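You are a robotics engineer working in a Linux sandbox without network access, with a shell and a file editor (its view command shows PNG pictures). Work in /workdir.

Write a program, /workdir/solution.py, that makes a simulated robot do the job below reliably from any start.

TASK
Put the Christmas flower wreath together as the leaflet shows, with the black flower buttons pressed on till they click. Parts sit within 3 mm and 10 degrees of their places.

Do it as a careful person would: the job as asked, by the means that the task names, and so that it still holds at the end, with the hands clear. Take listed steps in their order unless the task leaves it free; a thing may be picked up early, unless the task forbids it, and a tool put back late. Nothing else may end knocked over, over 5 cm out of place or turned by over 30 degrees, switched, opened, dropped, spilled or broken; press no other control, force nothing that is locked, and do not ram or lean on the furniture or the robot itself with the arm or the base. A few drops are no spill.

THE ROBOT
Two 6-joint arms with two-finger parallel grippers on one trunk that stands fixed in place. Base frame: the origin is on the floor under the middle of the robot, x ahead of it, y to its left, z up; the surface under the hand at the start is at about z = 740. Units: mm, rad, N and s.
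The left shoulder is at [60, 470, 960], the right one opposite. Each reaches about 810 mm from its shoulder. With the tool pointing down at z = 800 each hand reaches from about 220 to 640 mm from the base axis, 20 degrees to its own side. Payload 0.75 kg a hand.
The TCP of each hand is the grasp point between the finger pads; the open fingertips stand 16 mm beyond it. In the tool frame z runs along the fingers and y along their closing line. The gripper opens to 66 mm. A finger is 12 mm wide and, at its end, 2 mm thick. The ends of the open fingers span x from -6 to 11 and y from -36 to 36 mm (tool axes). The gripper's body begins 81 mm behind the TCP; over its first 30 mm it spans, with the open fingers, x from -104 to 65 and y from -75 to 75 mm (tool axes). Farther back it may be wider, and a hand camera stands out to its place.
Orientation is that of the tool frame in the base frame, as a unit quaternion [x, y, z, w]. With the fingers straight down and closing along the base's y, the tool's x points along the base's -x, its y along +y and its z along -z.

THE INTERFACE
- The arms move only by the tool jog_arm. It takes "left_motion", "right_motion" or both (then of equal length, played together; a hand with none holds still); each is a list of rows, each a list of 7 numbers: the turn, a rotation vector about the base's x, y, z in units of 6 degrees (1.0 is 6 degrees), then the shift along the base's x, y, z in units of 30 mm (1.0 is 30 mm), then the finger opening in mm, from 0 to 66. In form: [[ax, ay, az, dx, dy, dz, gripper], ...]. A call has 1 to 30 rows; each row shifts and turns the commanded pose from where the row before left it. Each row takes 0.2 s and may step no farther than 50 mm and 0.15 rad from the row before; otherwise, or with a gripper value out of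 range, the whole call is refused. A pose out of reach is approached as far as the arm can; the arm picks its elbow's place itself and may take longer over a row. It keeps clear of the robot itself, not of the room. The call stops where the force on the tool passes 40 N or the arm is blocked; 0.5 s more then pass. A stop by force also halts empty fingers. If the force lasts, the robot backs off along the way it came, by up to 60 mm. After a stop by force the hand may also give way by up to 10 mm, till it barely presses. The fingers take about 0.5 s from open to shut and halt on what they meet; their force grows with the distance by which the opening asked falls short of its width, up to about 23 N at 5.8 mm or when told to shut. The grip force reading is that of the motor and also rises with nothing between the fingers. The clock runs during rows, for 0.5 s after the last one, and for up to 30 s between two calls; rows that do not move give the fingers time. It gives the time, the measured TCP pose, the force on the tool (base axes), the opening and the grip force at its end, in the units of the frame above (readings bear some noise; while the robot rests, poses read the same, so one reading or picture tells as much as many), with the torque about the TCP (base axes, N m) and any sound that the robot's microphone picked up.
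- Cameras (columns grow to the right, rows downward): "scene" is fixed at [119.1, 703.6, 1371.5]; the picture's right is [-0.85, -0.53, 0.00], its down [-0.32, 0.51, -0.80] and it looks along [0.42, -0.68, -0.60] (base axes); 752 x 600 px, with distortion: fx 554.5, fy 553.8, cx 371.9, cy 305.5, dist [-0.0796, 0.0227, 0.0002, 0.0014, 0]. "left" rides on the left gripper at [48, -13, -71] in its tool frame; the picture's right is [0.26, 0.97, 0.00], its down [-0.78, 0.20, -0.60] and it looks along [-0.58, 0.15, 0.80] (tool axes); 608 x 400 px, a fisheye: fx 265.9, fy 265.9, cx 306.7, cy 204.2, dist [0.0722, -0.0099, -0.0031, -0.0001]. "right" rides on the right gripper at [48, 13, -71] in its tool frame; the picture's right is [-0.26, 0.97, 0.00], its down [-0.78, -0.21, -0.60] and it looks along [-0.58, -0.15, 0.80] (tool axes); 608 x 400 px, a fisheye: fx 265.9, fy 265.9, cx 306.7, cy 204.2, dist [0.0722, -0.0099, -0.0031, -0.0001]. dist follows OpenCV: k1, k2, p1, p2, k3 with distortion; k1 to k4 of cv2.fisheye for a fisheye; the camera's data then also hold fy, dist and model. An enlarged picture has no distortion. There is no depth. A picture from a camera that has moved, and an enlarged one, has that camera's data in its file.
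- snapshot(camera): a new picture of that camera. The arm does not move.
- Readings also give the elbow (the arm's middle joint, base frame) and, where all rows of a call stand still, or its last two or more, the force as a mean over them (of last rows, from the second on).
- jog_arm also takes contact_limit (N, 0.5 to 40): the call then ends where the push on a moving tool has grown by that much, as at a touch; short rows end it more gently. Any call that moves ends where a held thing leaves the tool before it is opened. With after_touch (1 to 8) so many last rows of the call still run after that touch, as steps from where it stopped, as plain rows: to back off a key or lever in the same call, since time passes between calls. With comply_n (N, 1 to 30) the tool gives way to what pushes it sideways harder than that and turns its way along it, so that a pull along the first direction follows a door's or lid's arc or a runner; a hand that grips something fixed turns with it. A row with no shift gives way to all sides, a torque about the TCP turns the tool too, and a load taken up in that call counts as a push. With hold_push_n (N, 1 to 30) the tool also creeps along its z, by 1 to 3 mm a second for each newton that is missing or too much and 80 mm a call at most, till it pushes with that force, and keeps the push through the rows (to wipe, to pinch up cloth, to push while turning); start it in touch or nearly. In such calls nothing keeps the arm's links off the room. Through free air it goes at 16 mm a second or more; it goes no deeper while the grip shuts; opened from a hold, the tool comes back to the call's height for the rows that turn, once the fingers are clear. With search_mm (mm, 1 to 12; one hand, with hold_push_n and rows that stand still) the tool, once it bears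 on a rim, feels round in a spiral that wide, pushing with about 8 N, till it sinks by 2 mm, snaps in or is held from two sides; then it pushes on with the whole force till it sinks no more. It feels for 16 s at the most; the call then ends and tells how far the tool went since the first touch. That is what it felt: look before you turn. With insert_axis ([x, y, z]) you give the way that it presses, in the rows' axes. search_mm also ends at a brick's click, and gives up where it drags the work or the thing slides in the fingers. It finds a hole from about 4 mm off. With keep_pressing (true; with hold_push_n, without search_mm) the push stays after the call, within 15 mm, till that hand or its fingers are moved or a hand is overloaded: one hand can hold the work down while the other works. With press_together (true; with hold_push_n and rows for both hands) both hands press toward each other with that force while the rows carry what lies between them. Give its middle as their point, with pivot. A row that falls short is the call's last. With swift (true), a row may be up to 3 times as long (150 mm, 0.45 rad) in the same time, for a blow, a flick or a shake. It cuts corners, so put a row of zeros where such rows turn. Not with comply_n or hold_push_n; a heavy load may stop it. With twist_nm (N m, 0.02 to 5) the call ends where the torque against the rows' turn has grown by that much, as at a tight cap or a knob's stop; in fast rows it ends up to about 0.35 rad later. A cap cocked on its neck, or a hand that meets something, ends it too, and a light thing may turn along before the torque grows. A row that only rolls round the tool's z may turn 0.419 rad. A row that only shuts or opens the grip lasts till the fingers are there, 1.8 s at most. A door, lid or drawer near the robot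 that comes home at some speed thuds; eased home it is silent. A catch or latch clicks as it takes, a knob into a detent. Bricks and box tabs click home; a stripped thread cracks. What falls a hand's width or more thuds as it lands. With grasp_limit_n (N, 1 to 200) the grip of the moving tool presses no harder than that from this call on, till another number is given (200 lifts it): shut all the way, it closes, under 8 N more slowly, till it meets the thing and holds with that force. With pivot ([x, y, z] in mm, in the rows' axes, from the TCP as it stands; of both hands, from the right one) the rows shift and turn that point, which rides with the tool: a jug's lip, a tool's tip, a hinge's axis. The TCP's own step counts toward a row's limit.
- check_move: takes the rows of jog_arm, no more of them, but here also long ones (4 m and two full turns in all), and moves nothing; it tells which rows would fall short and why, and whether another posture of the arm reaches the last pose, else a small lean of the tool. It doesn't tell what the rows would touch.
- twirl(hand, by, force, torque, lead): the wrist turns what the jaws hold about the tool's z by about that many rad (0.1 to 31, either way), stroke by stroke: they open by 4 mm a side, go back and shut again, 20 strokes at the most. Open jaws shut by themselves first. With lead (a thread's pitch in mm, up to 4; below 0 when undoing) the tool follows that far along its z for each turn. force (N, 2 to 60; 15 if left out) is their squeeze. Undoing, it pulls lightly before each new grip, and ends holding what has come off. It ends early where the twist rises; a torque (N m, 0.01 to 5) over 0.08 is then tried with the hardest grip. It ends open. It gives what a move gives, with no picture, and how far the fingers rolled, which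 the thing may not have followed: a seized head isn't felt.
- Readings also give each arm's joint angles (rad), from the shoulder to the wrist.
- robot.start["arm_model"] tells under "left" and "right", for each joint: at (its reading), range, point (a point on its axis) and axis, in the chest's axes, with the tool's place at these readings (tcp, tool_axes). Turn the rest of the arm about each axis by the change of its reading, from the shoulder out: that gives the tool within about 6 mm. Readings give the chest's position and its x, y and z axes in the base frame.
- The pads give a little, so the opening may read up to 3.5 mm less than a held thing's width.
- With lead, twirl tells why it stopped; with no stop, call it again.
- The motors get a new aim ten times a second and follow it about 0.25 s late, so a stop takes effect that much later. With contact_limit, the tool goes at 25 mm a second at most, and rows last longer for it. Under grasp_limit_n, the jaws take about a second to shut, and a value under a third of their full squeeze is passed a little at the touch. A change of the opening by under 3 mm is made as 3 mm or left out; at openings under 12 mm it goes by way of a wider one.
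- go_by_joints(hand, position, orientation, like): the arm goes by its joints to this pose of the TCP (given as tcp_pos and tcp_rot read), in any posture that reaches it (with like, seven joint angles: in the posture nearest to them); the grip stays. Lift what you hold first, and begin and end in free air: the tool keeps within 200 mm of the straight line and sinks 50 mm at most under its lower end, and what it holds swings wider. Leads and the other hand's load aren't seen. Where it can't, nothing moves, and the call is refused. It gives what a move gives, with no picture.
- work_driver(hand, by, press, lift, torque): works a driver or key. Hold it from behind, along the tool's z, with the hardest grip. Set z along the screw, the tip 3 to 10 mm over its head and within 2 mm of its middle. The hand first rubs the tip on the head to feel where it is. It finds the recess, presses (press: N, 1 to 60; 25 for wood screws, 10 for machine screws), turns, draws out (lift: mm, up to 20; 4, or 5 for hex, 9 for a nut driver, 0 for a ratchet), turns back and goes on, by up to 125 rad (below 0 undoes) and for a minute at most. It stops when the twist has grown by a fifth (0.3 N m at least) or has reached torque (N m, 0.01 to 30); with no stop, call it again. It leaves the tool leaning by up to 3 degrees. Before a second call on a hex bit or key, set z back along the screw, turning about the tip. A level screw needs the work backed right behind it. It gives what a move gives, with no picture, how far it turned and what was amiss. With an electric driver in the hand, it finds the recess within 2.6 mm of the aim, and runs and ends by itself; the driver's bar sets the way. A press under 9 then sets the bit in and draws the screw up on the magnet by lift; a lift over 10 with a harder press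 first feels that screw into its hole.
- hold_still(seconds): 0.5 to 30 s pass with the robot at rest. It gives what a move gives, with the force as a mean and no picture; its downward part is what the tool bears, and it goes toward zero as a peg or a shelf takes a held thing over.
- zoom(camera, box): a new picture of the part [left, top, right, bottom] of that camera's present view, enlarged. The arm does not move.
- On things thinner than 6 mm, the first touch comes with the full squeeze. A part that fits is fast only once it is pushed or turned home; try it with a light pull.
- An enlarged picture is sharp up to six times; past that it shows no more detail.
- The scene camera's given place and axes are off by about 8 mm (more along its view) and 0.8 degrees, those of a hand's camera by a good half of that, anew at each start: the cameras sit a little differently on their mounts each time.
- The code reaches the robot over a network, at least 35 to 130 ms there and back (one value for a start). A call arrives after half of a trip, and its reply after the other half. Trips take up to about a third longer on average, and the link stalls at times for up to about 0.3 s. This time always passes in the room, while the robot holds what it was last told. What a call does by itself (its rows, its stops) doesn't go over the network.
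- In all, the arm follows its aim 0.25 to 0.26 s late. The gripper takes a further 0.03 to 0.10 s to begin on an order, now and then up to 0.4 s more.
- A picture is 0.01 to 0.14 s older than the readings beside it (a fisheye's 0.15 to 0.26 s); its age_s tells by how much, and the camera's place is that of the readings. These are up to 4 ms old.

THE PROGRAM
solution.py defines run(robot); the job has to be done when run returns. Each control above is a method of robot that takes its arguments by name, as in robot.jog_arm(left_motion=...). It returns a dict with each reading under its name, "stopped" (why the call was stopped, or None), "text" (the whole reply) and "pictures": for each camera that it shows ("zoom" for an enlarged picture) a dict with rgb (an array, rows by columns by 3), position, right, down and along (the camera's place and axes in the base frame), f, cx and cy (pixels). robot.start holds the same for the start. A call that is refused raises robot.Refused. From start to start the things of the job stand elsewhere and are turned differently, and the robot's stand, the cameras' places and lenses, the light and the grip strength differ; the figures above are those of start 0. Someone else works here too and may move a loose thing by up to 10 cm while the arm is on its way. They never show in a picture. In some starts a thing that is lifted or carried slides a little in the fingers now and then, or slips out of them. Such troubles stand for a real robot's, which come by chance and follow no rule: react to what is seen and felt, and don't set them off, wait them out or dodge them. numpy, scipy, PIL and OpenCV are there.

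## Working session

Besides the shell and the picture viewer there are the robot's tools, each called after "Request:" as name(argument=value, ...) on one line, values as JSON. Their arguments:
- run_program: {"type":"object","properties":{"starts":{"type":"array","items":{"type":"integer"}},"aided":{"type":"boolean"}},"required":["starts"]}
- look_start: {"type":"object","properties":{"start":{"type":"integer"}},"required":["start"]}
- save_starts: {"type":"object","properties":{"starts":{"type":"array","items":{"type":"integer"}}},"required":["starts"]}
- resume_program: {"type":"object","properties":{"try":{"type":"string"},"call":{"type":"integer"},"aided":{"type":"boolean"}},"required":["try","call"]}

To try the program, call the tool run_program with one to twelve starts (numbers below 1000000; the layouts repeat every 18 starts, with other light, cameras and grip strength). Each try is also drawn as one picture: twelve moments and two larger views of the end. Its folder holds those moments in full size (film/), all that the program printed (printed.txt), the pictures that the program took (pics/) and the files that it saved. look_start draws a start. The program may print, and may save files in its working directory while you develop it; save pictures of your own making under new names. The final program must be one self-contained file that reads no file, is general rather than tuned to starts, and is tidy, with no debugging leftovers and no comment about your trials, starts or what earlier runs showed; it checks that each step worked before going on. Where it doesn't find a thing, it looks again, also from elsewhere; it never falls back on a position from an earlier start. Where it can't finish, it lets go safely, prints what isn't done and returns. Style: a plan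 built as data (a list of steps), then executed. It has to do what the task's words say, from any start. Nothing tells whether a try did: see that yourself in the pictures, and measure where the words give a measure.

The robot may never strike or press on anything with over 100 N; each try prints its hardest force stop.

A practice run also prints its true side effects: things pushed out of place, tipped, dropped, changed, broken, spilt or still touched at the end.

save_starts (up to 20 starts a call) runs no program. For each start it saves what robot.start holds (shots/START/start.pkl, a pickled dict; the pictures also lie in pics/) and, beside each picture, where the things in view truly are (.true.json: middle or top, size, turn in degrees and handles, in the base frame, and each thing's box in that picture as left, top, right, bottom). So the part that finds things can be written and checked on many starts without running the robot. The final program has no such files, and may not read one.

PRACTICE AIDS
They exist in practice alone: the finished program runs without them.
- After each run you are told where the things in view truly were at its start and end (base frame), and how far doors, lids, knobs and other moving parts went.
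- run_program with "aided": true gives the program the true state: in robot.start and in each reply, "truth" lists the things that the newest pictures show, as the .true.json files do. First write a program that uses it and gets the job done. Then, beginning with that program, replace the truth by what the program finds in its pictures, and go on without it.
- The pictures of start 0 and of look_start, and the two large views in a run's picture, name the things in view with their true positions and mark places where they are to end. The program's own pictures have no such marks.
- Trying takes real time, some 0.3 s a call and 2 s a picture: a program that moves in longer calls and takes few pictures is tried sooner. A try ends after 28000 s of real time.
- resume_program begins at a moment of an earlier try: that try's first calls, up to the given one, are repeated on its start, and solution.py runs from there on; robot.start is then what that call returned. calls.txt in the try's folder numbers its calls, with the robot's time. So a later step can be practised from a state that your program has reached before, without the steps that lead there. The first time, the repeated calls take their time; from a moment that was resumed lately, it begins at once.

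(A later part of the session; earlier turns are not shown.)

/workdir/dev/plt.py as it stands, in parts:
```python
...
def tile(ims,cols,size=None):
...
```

View /workdir/pics/s0.png

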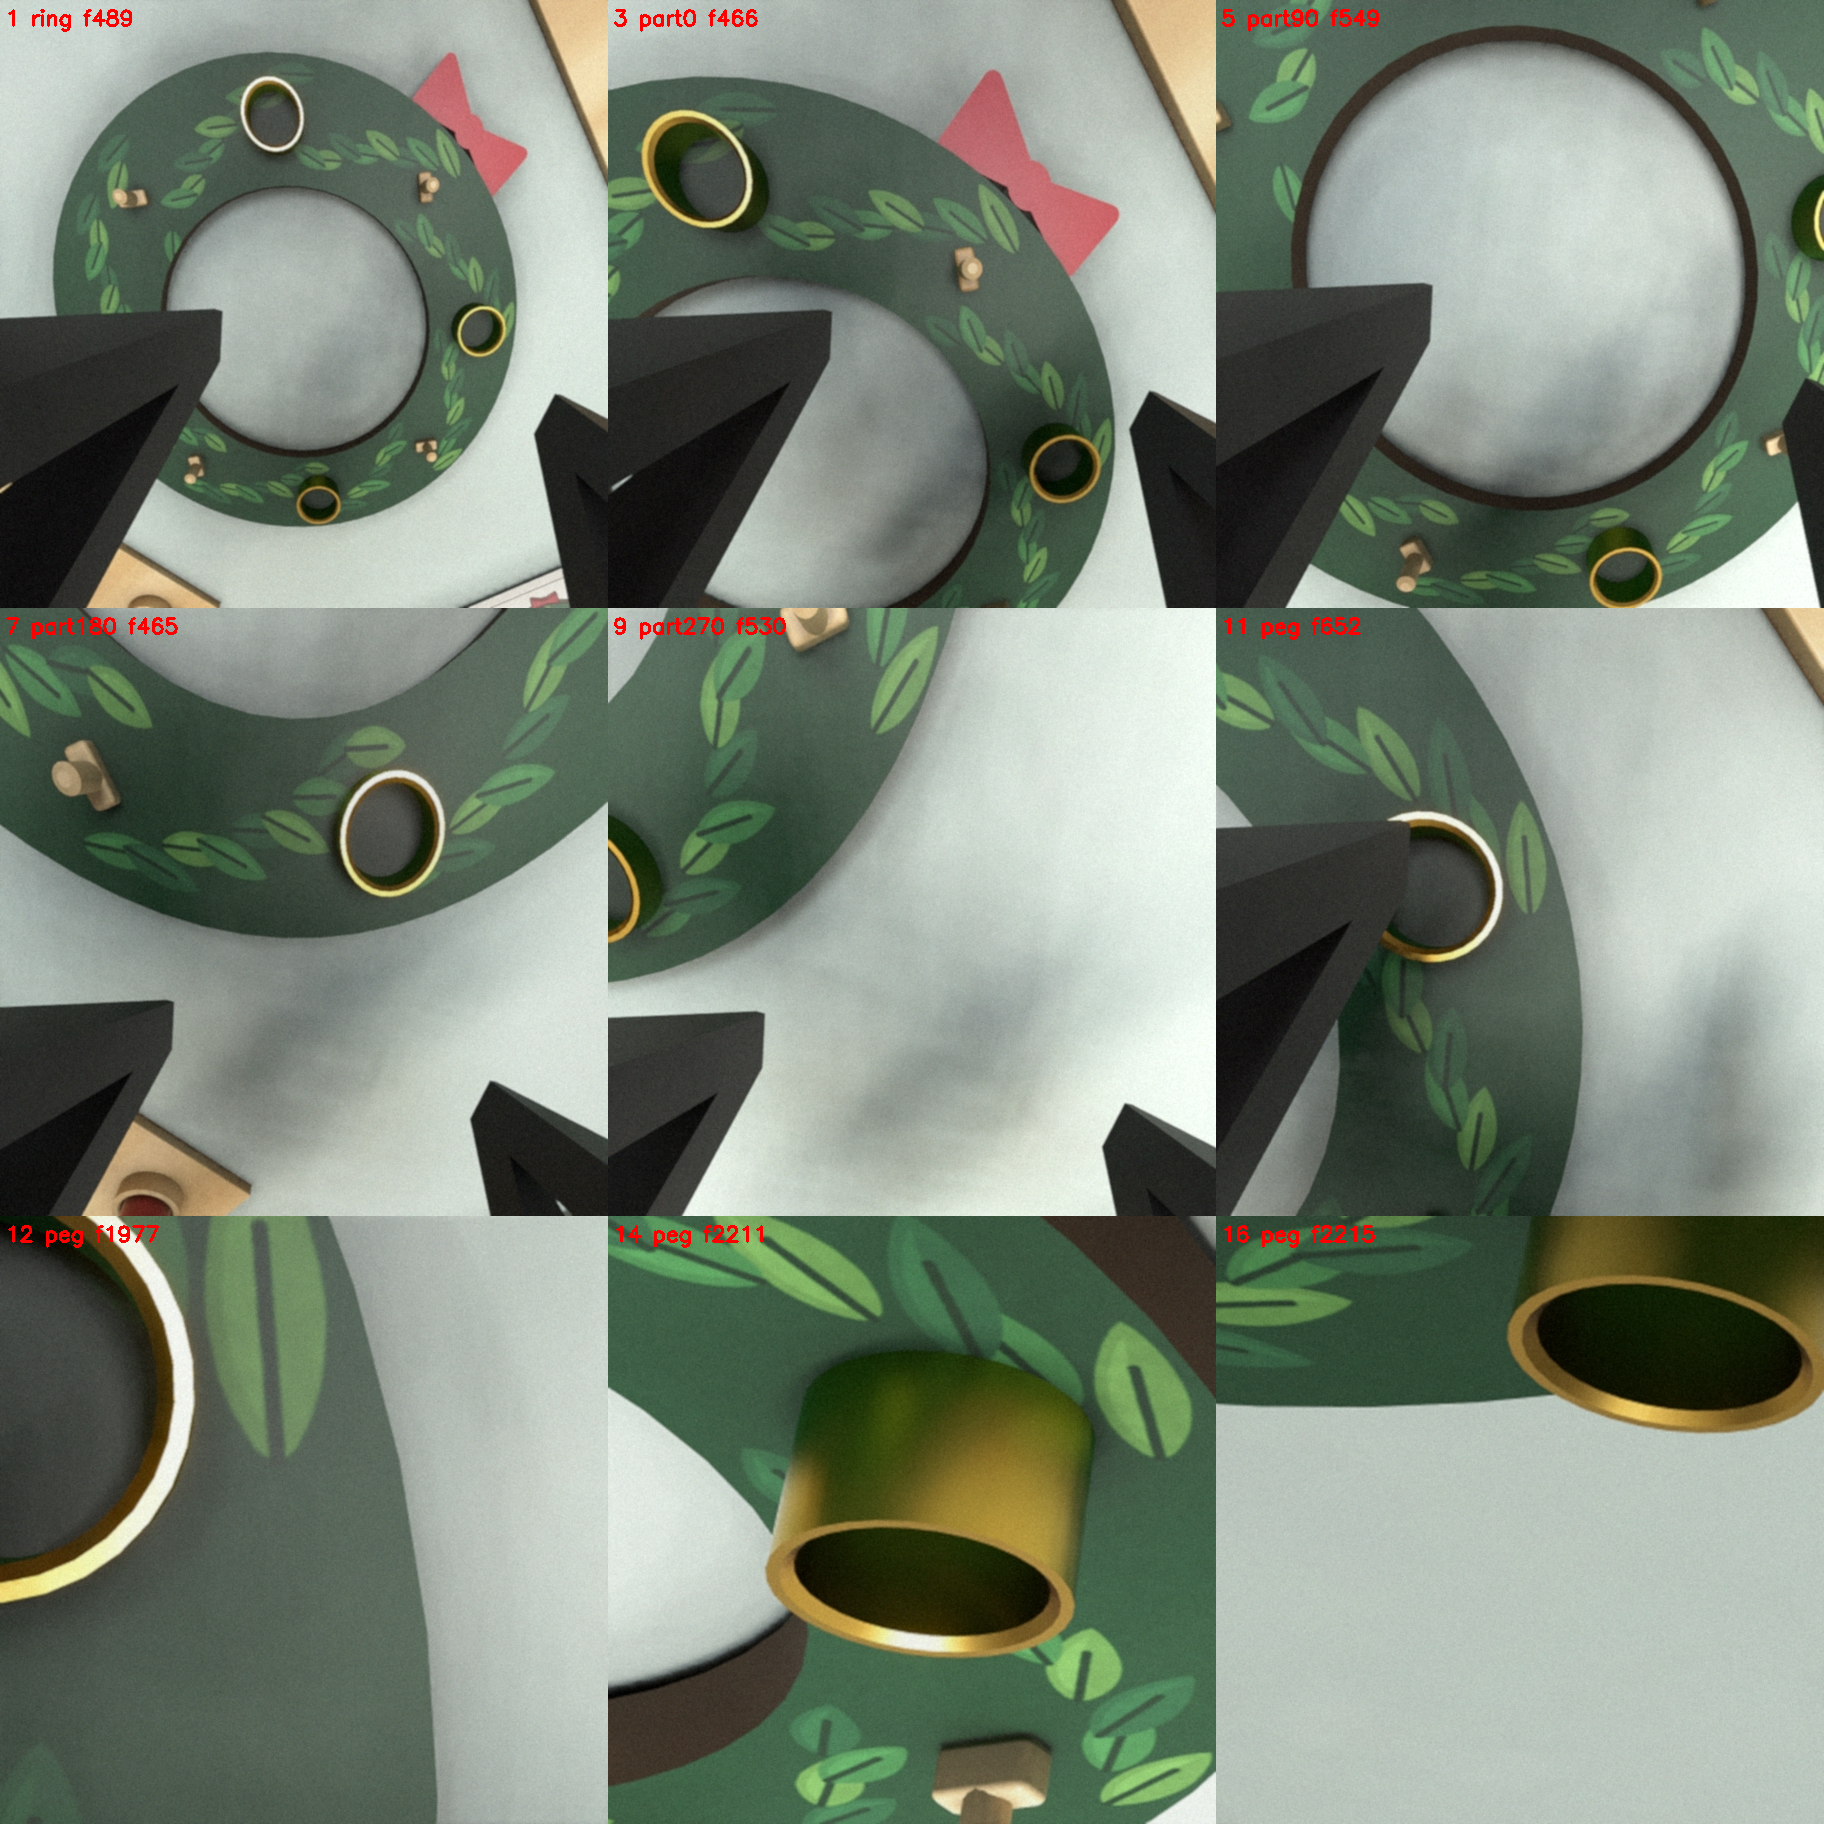

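View /workdir/pics/s1.png

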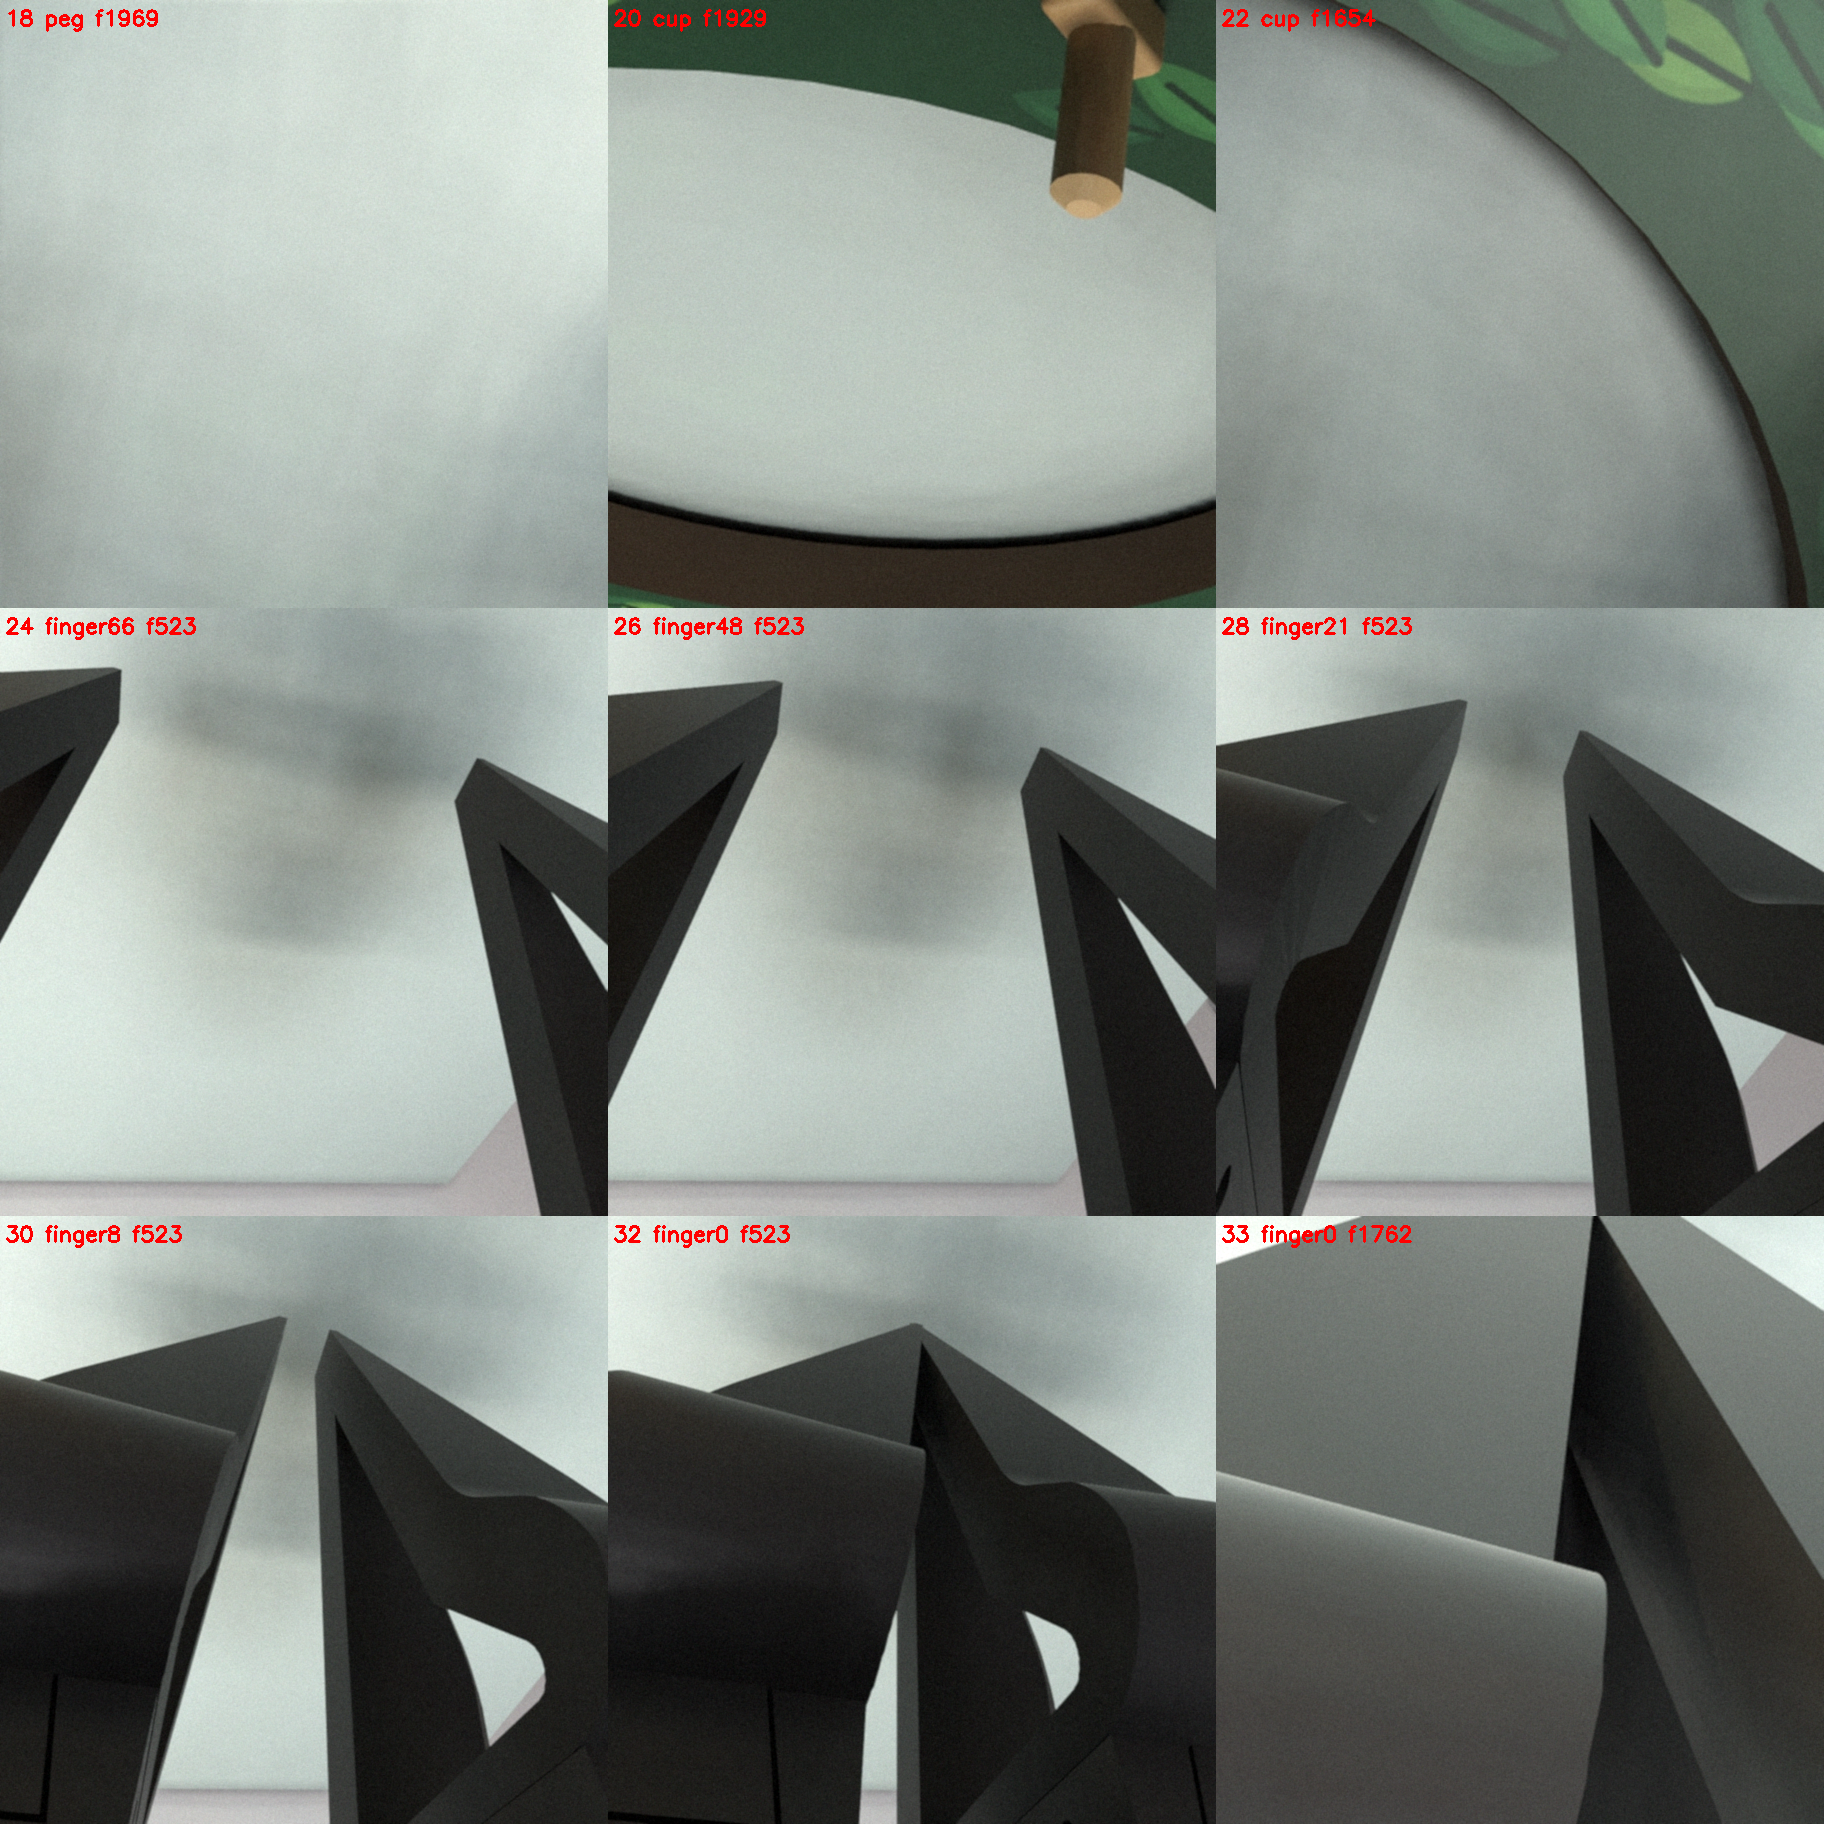

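```bash
cd /workdir; head -12 runs/007_start17/printed.txt; python3 - <<'EOF'
import sys,pickle,cv2
sys.path.insert(0,'dev'); import plt
log=[e for e in pickle.load(open('runs/007_start17/log.pkl','rb')) if e[0]=='pic']
T=[e for e in log if e[2]=='t_full']
ims=[e[3]['rgb'][:,:,::-1] for e in [log[0],log[2],log[10]]+[T[i] for i in (0,1,2,3,5,10,20,40,70)]]
cv2.imwrite('pics/a.png',plt.tile(ims,3))
EOF
```

```text
sync left 1.4 [-3.8  2.1 -6.6] [0.9 0.9 0.1]
left t 10.8 cmd [490.4  70.6 873.6] err [ -5.7   3.5 -29.4] rot [ 2.2  2.2 -0.1] F [20.2, -20.1, -2.5] gap 66.0 None
left t 12.8 cmd [394.3 162.3 827.4] err [ -4.4   3.8 -20.5] rot [1.4 1.5 0.2] F [12.5, -12.4, -5.3] gap 66.0 None
sync left 44.7 [-3.2  5.6 -5. ] [ 0.7  0.6 -0.3]
left t 49.2 cmd [343.1 161.2 806. ] err [ -3.4   4.7 -17. ] rot [1.7 1.6 0.1] F [9.3, -8.3, -4.8] gap 21.1 None
left t 54.0 cmd [373.1 163.7 817.1] err [ -6.    4.3 -15.1] rot [ 1.4  1.6 -0.1] F [-4.5, 3.3, -4.0] gap 21.1 None
left t 57.6 cmd [370.5 165.8 815.7] err [ -3.6   4.9 -16.4] rot [1.3 1.4 0.1] F [9.5, -8.6, -5.0] gap 21.1 None
left t 58.8 cmd [372.2 154.9 827.9] err [ -4.6   6.6 -16.8] rot [1.7 1.8 0.4] F [-3.0, 3.5, -4.8] gap 21.1 None
left t 60.1 cmd [397.9 182.7 822.9] err [ -5.1   2.6 -18. ] rot [ 1.3  1.7 -0.1] F [10.1, -9.4, -5.5] gap 21.1 None
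left t 62.5 cmd [376.1 180.3 815.5] err [ -5.    3.1 -17.6] rot [1.7 1.7 0.1] F [8.9, -9.9, -4.6] gap 21.1 None
left t 63.6 cmd [357.8 173.1 822.1] err [ -2.    3.7 -17.5] rot [ 1.5  1.4 -0.2] F [7.0, -5.7, -5.8] gap 21.1 None
left t 67.2 cmd [373.4 149.2 826.2] err [ -4.9   5.8 -19.4] rot [ 1.9  2.  -0. ] F [3.3, -1.9, -6.7] gap 21.1 None
```

View /workdir/pics/a.png

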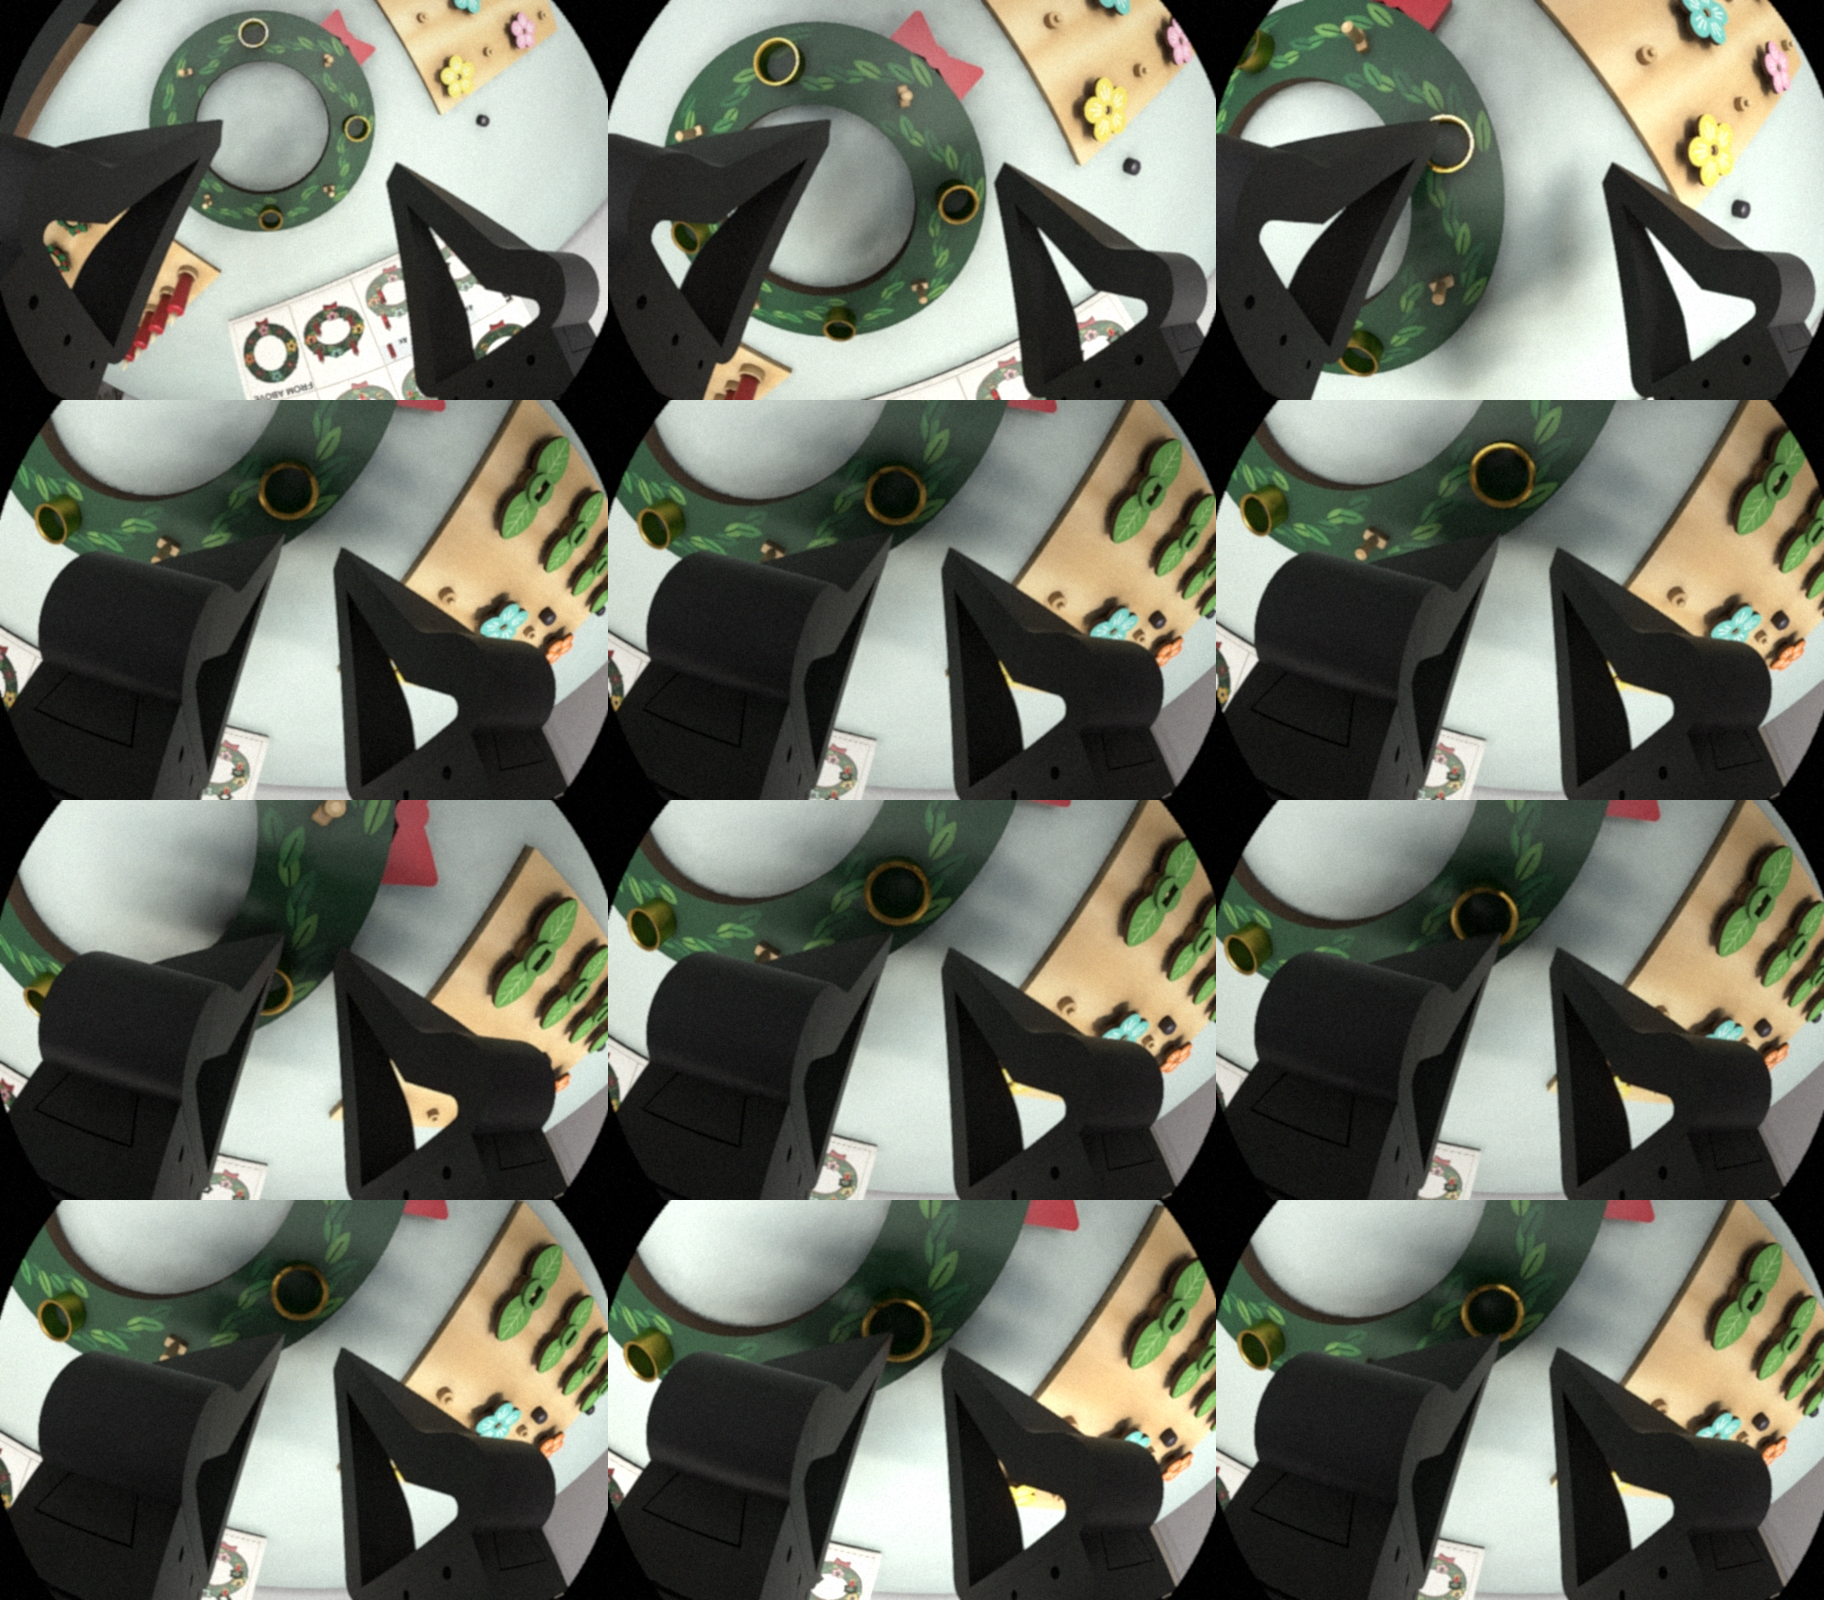

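```bash
cd /workdir; ls; ls dev runs shots; cat dev/xlib.py; cat dev/kin.py; cat dev/plt.py
```

```text
dev
pics
runs
shots
solution.py
start0
dev:
e1.py
e2.py
e3.py
e4.py
kin.py
plt.py
sheet.py
xlib.py

runs:
001_start0
003_start0
004_start0
005_start0
005_start1
005_start10
005_start11
005_start2
005_start3
005_start4
005_start5
005_start6
005_start7
005_start8
005_start9
007_start17

shots:
0
1
10
1007
1010
11
12
13
14
15
16
17
18
19
2
20
22
25
28
3
30
31
32
33
34
35
4
43
46
5
5003
6
61
64
7
777
8
9
import numpy as np, pickle, time, cv2
from scipy.spatial.transform import Rotation as Rot
R0=np.diag([-1.,1,-1])
def rz(d): return Rot.from_euler('z',d,degrees=True).as_matrix()
def ry(d): return Rot.from_euler('y',d,degrees=True).as_matrix()
def rx(d): return Rot.from_euler('x',d,degrees=True).as_matrix()
class X:
    def __init__(s,robot):
        s.r=robot; s.last=robot.start; s.cmd={}; s.g={}; s.log=[]
        for h in ('left','right'):
            s.cmd[h]=s.pose(h); s.g[h]=66.
    def pose(s,h):
        return np.array(s.last[h+'_tcp_pos'],float), Rot.from_quat(s.last[h+'_tcp_rot']).as_matrix()
    def jog(s,h,rows,**k):
        s.last=s.r.jog_arm(**{h+'_motion':[[float(x) for x in r] for r in rows]},**k)
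        s.log.append(('jog',h,rows,k,{a:b for a,b in s.last.items() if a not in('pictures',)}))
        return s.last
    def go(s,h,p,R=None,g=None,step=30.,wait=0,**k):
        p0,Rc=s.cmd[h]; p=np.array(p,float)
        if R is None: R=Rc
        if g is not None: s.g[h]=g
        rv=Rot.from_matrix(R@Rc.T).as_rotvec()
        n=int(max(1,np.ceil(np.linalg.norm(p-p0)/step),np.ceil(np.linalg.norm(rv)/0.13)))
        rows=[list(np.degrees(rv)/6/n)+list((p-p0)/30/n)+[s.g[h]]]*n+[[0]*6+[s.g[h]]]*wait
        for i in range(0,len(rows),30): s.jog(h,rows[i:i+30],**k)
        s.cmd[h]=(p,R)
        q,Q=s.pose(h)
        if s.last['stopped'] or np.abs(q-p).max()>15: print(h,'t',s.last['time_s'],'cmd',p.round(1),'err',(q-p).round(1),'rot',np.degrees(Rot.from_matrix(Q@R.T).as_rotvec()).round(1),'F',s.last[h+'_wrist_force'],'gap',s.last[h+'_finger_gap'],s.last['stopped'])
    def pic(s,cam,box=None,tag=''):
        r=s.r.snapshot(camera=cam) if box is None else s.r.zoom(camera=cam,box=[float(b) for b in box])
        p=r['pictures']['zoom' if box is not None else cam]
        p={k:p[k] for k in p}
        s.log.append(('pic',cam,tag,p,{a:b for a,b in s.last.items() if a not in('pictures',)}))
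        return p
    def save(s):
        pickle.dump(s.log,open('log.pkl','wb'))
CAMP={'left':np.array([48,-13,-71.]),'right':np.array([48,13,-71.])}
def proj(p,P):
    P=np.atleast_2d(P)-np.array(p['position'])
    c=np.c_[P@p['right'],P@p['down'],P@p['along']]
    if p.get('model')=='fisheye':
        r=np.hypot(c[:,0],c[:,1]); th=np.arctan2(r,c[:,2]); k=p['dist']
        d=th*(1+k[0]*th**2+k[1]*th**4+k[2]*th**6+k[3]*th**8)/np.maximum(r,1e-9)
        return np.c_[p['cx']+p['f']*c[:,0]*d,p['cy']+p['f']*c[:,1]*d]
    x=c[:,:2]/c[:,2:]
    if p.get('model')=='radial':
        k=p['dist']; r2=(x**2).sum(1,keepdims=True); x=x*(1+k[0]*r2+k[1]*r2**2)
    return x*p['f']+[p['cx'],p['cy']]
def ray(p,uv):
    uv=np.atleast_2d(uv).astype(float)
    x=(uv-[p['cx'],p['cy']])/p['f']
    if p.get('model')=='fisheye':
        x=cv2.fisheye.undistortPoints(x[None],np.eye(3),np.array(p['dist']))[0]
    if p.get('model')=='radial':
        x=cv2.undistortPoints(x[:,None],np.eye(3),np.array(p['dist']))[:,0]
    return x[:,:1]*p['right']+x[:,1:]*p['down']+np.array(p['along'])
def onz(p,uv,z):
    d=ray(p,uv); o=np.array(p['position']); return o+d*((z-o[2])/d[:,2:])
def look(x,h,target,dist,elev,yaw,pitch,rad,tag):
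    "camera at dist from the target, elev degrees off vertical"
    R=rz(yaw)@ry(pitch)@R0
    back=rz(yaw)@np.array([-np.sin(np.radians(elev)),0,np.cos(np.radians(elev))])
    p=np.array(target)+back*dist-R@CAMP[h]
    x.go(h,p,R,wait=1)
    s=x.pic(h,tag=tag+'_full')
    uv=proj(s,target)[0]
    for r in rad:
        w=r/dist*266
        x.pic(h,[max(0,uv[0]-w),max(0,uv[1]-w),min(608,uv[0]+w),min(400,uv[1]+w)],tag=tag)
def sync(x,h,p,R):
    x.last=x.r.go_by_joints(hand=h,position=[float(v) for v in p],orientation=[float(v) for v in Rot.from_matrix(R).as_quat()])
    x.cmd[h]=(np.array(p,float),R); q,Q=x.pose(h)
    x.log.append(('sync',h,(np.array(p,float),R),{},{a:b for a,b in x.last.items() if a not in('pictures',)}))
    print('sync',h,x.last['time_s'],(q-p).round(1),np.degrees(Rot.from_matrix(Q@R.T).as_rotvec()).round(1))
import numpy as np
from scipy.spatial.transform import Rotation as Rot
class Kin:
    def __init__(s,m,chest):
        J=[0,1,3,4,5,6]
        s.at=np.array(m['at'])[J]; s.pt=np.array(m['point'])[J]+chest; s.ax=np.array(m['axis'])[J]; s.ax/=np.linalg.norm(s.ax,axis=1)[:,None]
        s.p=np.array(m['tcp'])+chest; s.R=Rot.from_matrix(np.array(m['tool_axes']).T).as_matrix()
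    def fk(s,q):
        R=np.eye(3); t=np.zeros(3); A=[];P=[]
        for a,c,d in zip(s.ax,s.pt,q-s.at):
            A.append(R@a); P.append(R@c+t)
            r=Rot.from_rotvec(a*d).as_matrix()
            t=t+R@(c-r@c); R=R@r
        p=R@s.p+t
        A=np.array(A);P=np.array(P)
        return p,R@s.R,np.vstack([np.cross(A,p-P).T,A.T])
    def ik(s,p,R,q):
        q=np.array(q,float)
        for i in range(30):
            a,B,J=s.fk(q)
            e=np.r_[p-a,Rot.from_matrix(R@B.T).as_rotvec()]
            d=np.linalg.solve(J,e); d*=min(1,0.4/(np.abs(d).max()+1e-12)); q+=d
            if np.abs(d).max()<1e-7: break
        return q
import numpy as np, cv2
COL=[(200,0,0),(0,0,220),(0,150,0),(200,0,200),(0,150,200),(0,0,0)]
def panel(series,w=1200,h=200,title='',line=True):
    im=np.full((h,w,3),255,np.uint8)
    S=[(np.arange(len(s)),np.asarray(s,float)) if not isinstance(s,tuple) else (np.asarray(s[0],float),np.asarray(s[1],float)) for s in series]
    x0=min(s[0].min() for s in S);x1=max(s[0].max() for s in S);y0=min(np.nanmin(s[1]) for s in S);y1=max(np.nanmax(s[1]) for s in S)
    if y1==y0:y1+=1
    for k in range(5):
        y=int(h-10-(h-20)*k/4); cv2.line(im,(50,y),(w,y),(220,220,220)); cv2.putText(im,'%.4g'%(y0+(y1-y0)*k/4),(0,y+4),0,0.4,(0,0,0))
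    for i,(x,y) in enumerate(S):
        P=np.c_[55+(x-x0)/(x1-x0+1e-9)*(w-65),h-10-(y-y0)/(y1-y0)*(h-20)]
        P=P[np.isfinite(P).all(1)].astype(np.int32)
        if line: cv2.polylines(im,[P],False,COL[i%6],1,cv2.LINE_AA)
        for p in P: cv2.circle(im,tuple(int(v) for v in p),2,COL[i%6],-1)
    cv2.putText(im,title+' x %.4g..%.4g'%(x0,x1),(60,15),0,0.5,(0,0,0))
    return im
def save(fn,panels): cv2.imwrite(fn,np.vstack(panels))
def tile(ims,cols,size=None):
    ims=[np.ascontiguousarray(i if i.ndim==3 else np.dstack([i]*3)) for i in ims]
    if size: ims=[cv2.resize(i,(size,int(round(size*i.shape[0]/i.shape[1]))),interpolation=cv2.INTER_AREA) for i in ims]
    H=max(i.shape[0] for i in ims);W=max(i.shape[1] for i in ims)
    rows=(len(ims)+cols-1)//cols
    out=np.zeros((rows*H,cols*W,3),np.uint8)
    for k,i in enumerate(ims): out[k//cols*H:k//cols*H+i.shape[0],k%cols*W:k%cols*W+i.shape[1]]=i
    return out
```

```bash
cd /workdir; cat dev/e4.py; cat dev/sheet.py; cat start0/pics/000_scene.true.json 2>/dev/null | head -100; ls start0 start0/pics
```

```text
def run(robot):
    x=X(robot)
    sync(x,'left',[400,130,960],rz(-40)@R0)
    C=np.array([394,70,752.])
    def at(a,r=96,z=10): return C+[r*np.cos(np.radians(101+a)),r*np.sin(np.radians(101+a)),z]
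    look(x,'left',C,290,12,-50,10,[140],'ring')
    for a in (0,90,180,270):
        look(x,'left',at(a,70,0),170 if a%180==0 else 190,8,-50,15 if a<100 else -5,[85],'part%d'%a)
    look(x,'left',at(0),150,0,-50,25,[60,22],'peg')
    look(x,'left',at(0),200,62,-50,-20,[26],'peg')
    look(x,'left',at(0),200,62,20,-20,[26],'peg')
    look(x,'left',at(90),150,5,-50,20,[22],'peg')
    look(x,'left',at(45),200,60,-50,-20,[30],'cup')
    look(x,'left',at(45),150,5,-50,20,[26],'cup')
    x.go('left',[420,330,900],R0)
    x.go('left',[560,560,860],R0)
    for g in (66,48,21,8,0):
        x.go('left',[560,560,860],R0,g=g,wait=3)
        x.pic('left',tag='finger_full'); x.pic('left',[180,100,440,360],tag='finger%d'%g)
    x.pic('left',[260,150,350,240],tag='finger0')
    x.go('left',[420,330,900],R0,g=21)
    p=at(0,96,0)+[0,0,62]; R=rz(11)@R0
    sync(x,'left',p+[0,0,30],R)
    x.go('left',p,R); x.pic('left',tag='t_full')
    rng=np.random.default_rng(0)
    for i in range(70):
        s=[4,8,14][i%3]
        d=rng.normal(size=3)*s; d[2]=np.clip(d[2],-8,30)
        x.go('left',p+d,Rot.from_rotvec(rng.normal(size=3)*s*0.003).as_matrix()@R,wait=1); x.pic('left',tag='t_full')
    x.save()
import sys,pickle,cv2,numpy as np
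sys.path.insert(0,'/workdir/dev'); import plt
log=[e for e in pickle.load(open(sys.argv[1]+'/log.pkl','rb')) if e[0]=='pic']
ims=[]
for i,e in enumerate(log):
    if e[2].endswith('_full'): continue
    im=e[3]['rgb'][:,:,::-1].copy(); cv2.putText(im,f"{i} {e[2]} f{e[3]['f']:.0f}",(5,25),0,0.7,(0,0,255),2); ims.append(im)
for k in range(0,len(ims),9): cv2.imwrite(f'/workdir/pics/s{k//9}.png',plt.tile(ims[k:k+9],3))
print(len(ims))
start0:
pics

start0/pics:
000_left.json
000_left.png
000_right.json
000_right.png
000_scene.json
000_scene.png
```

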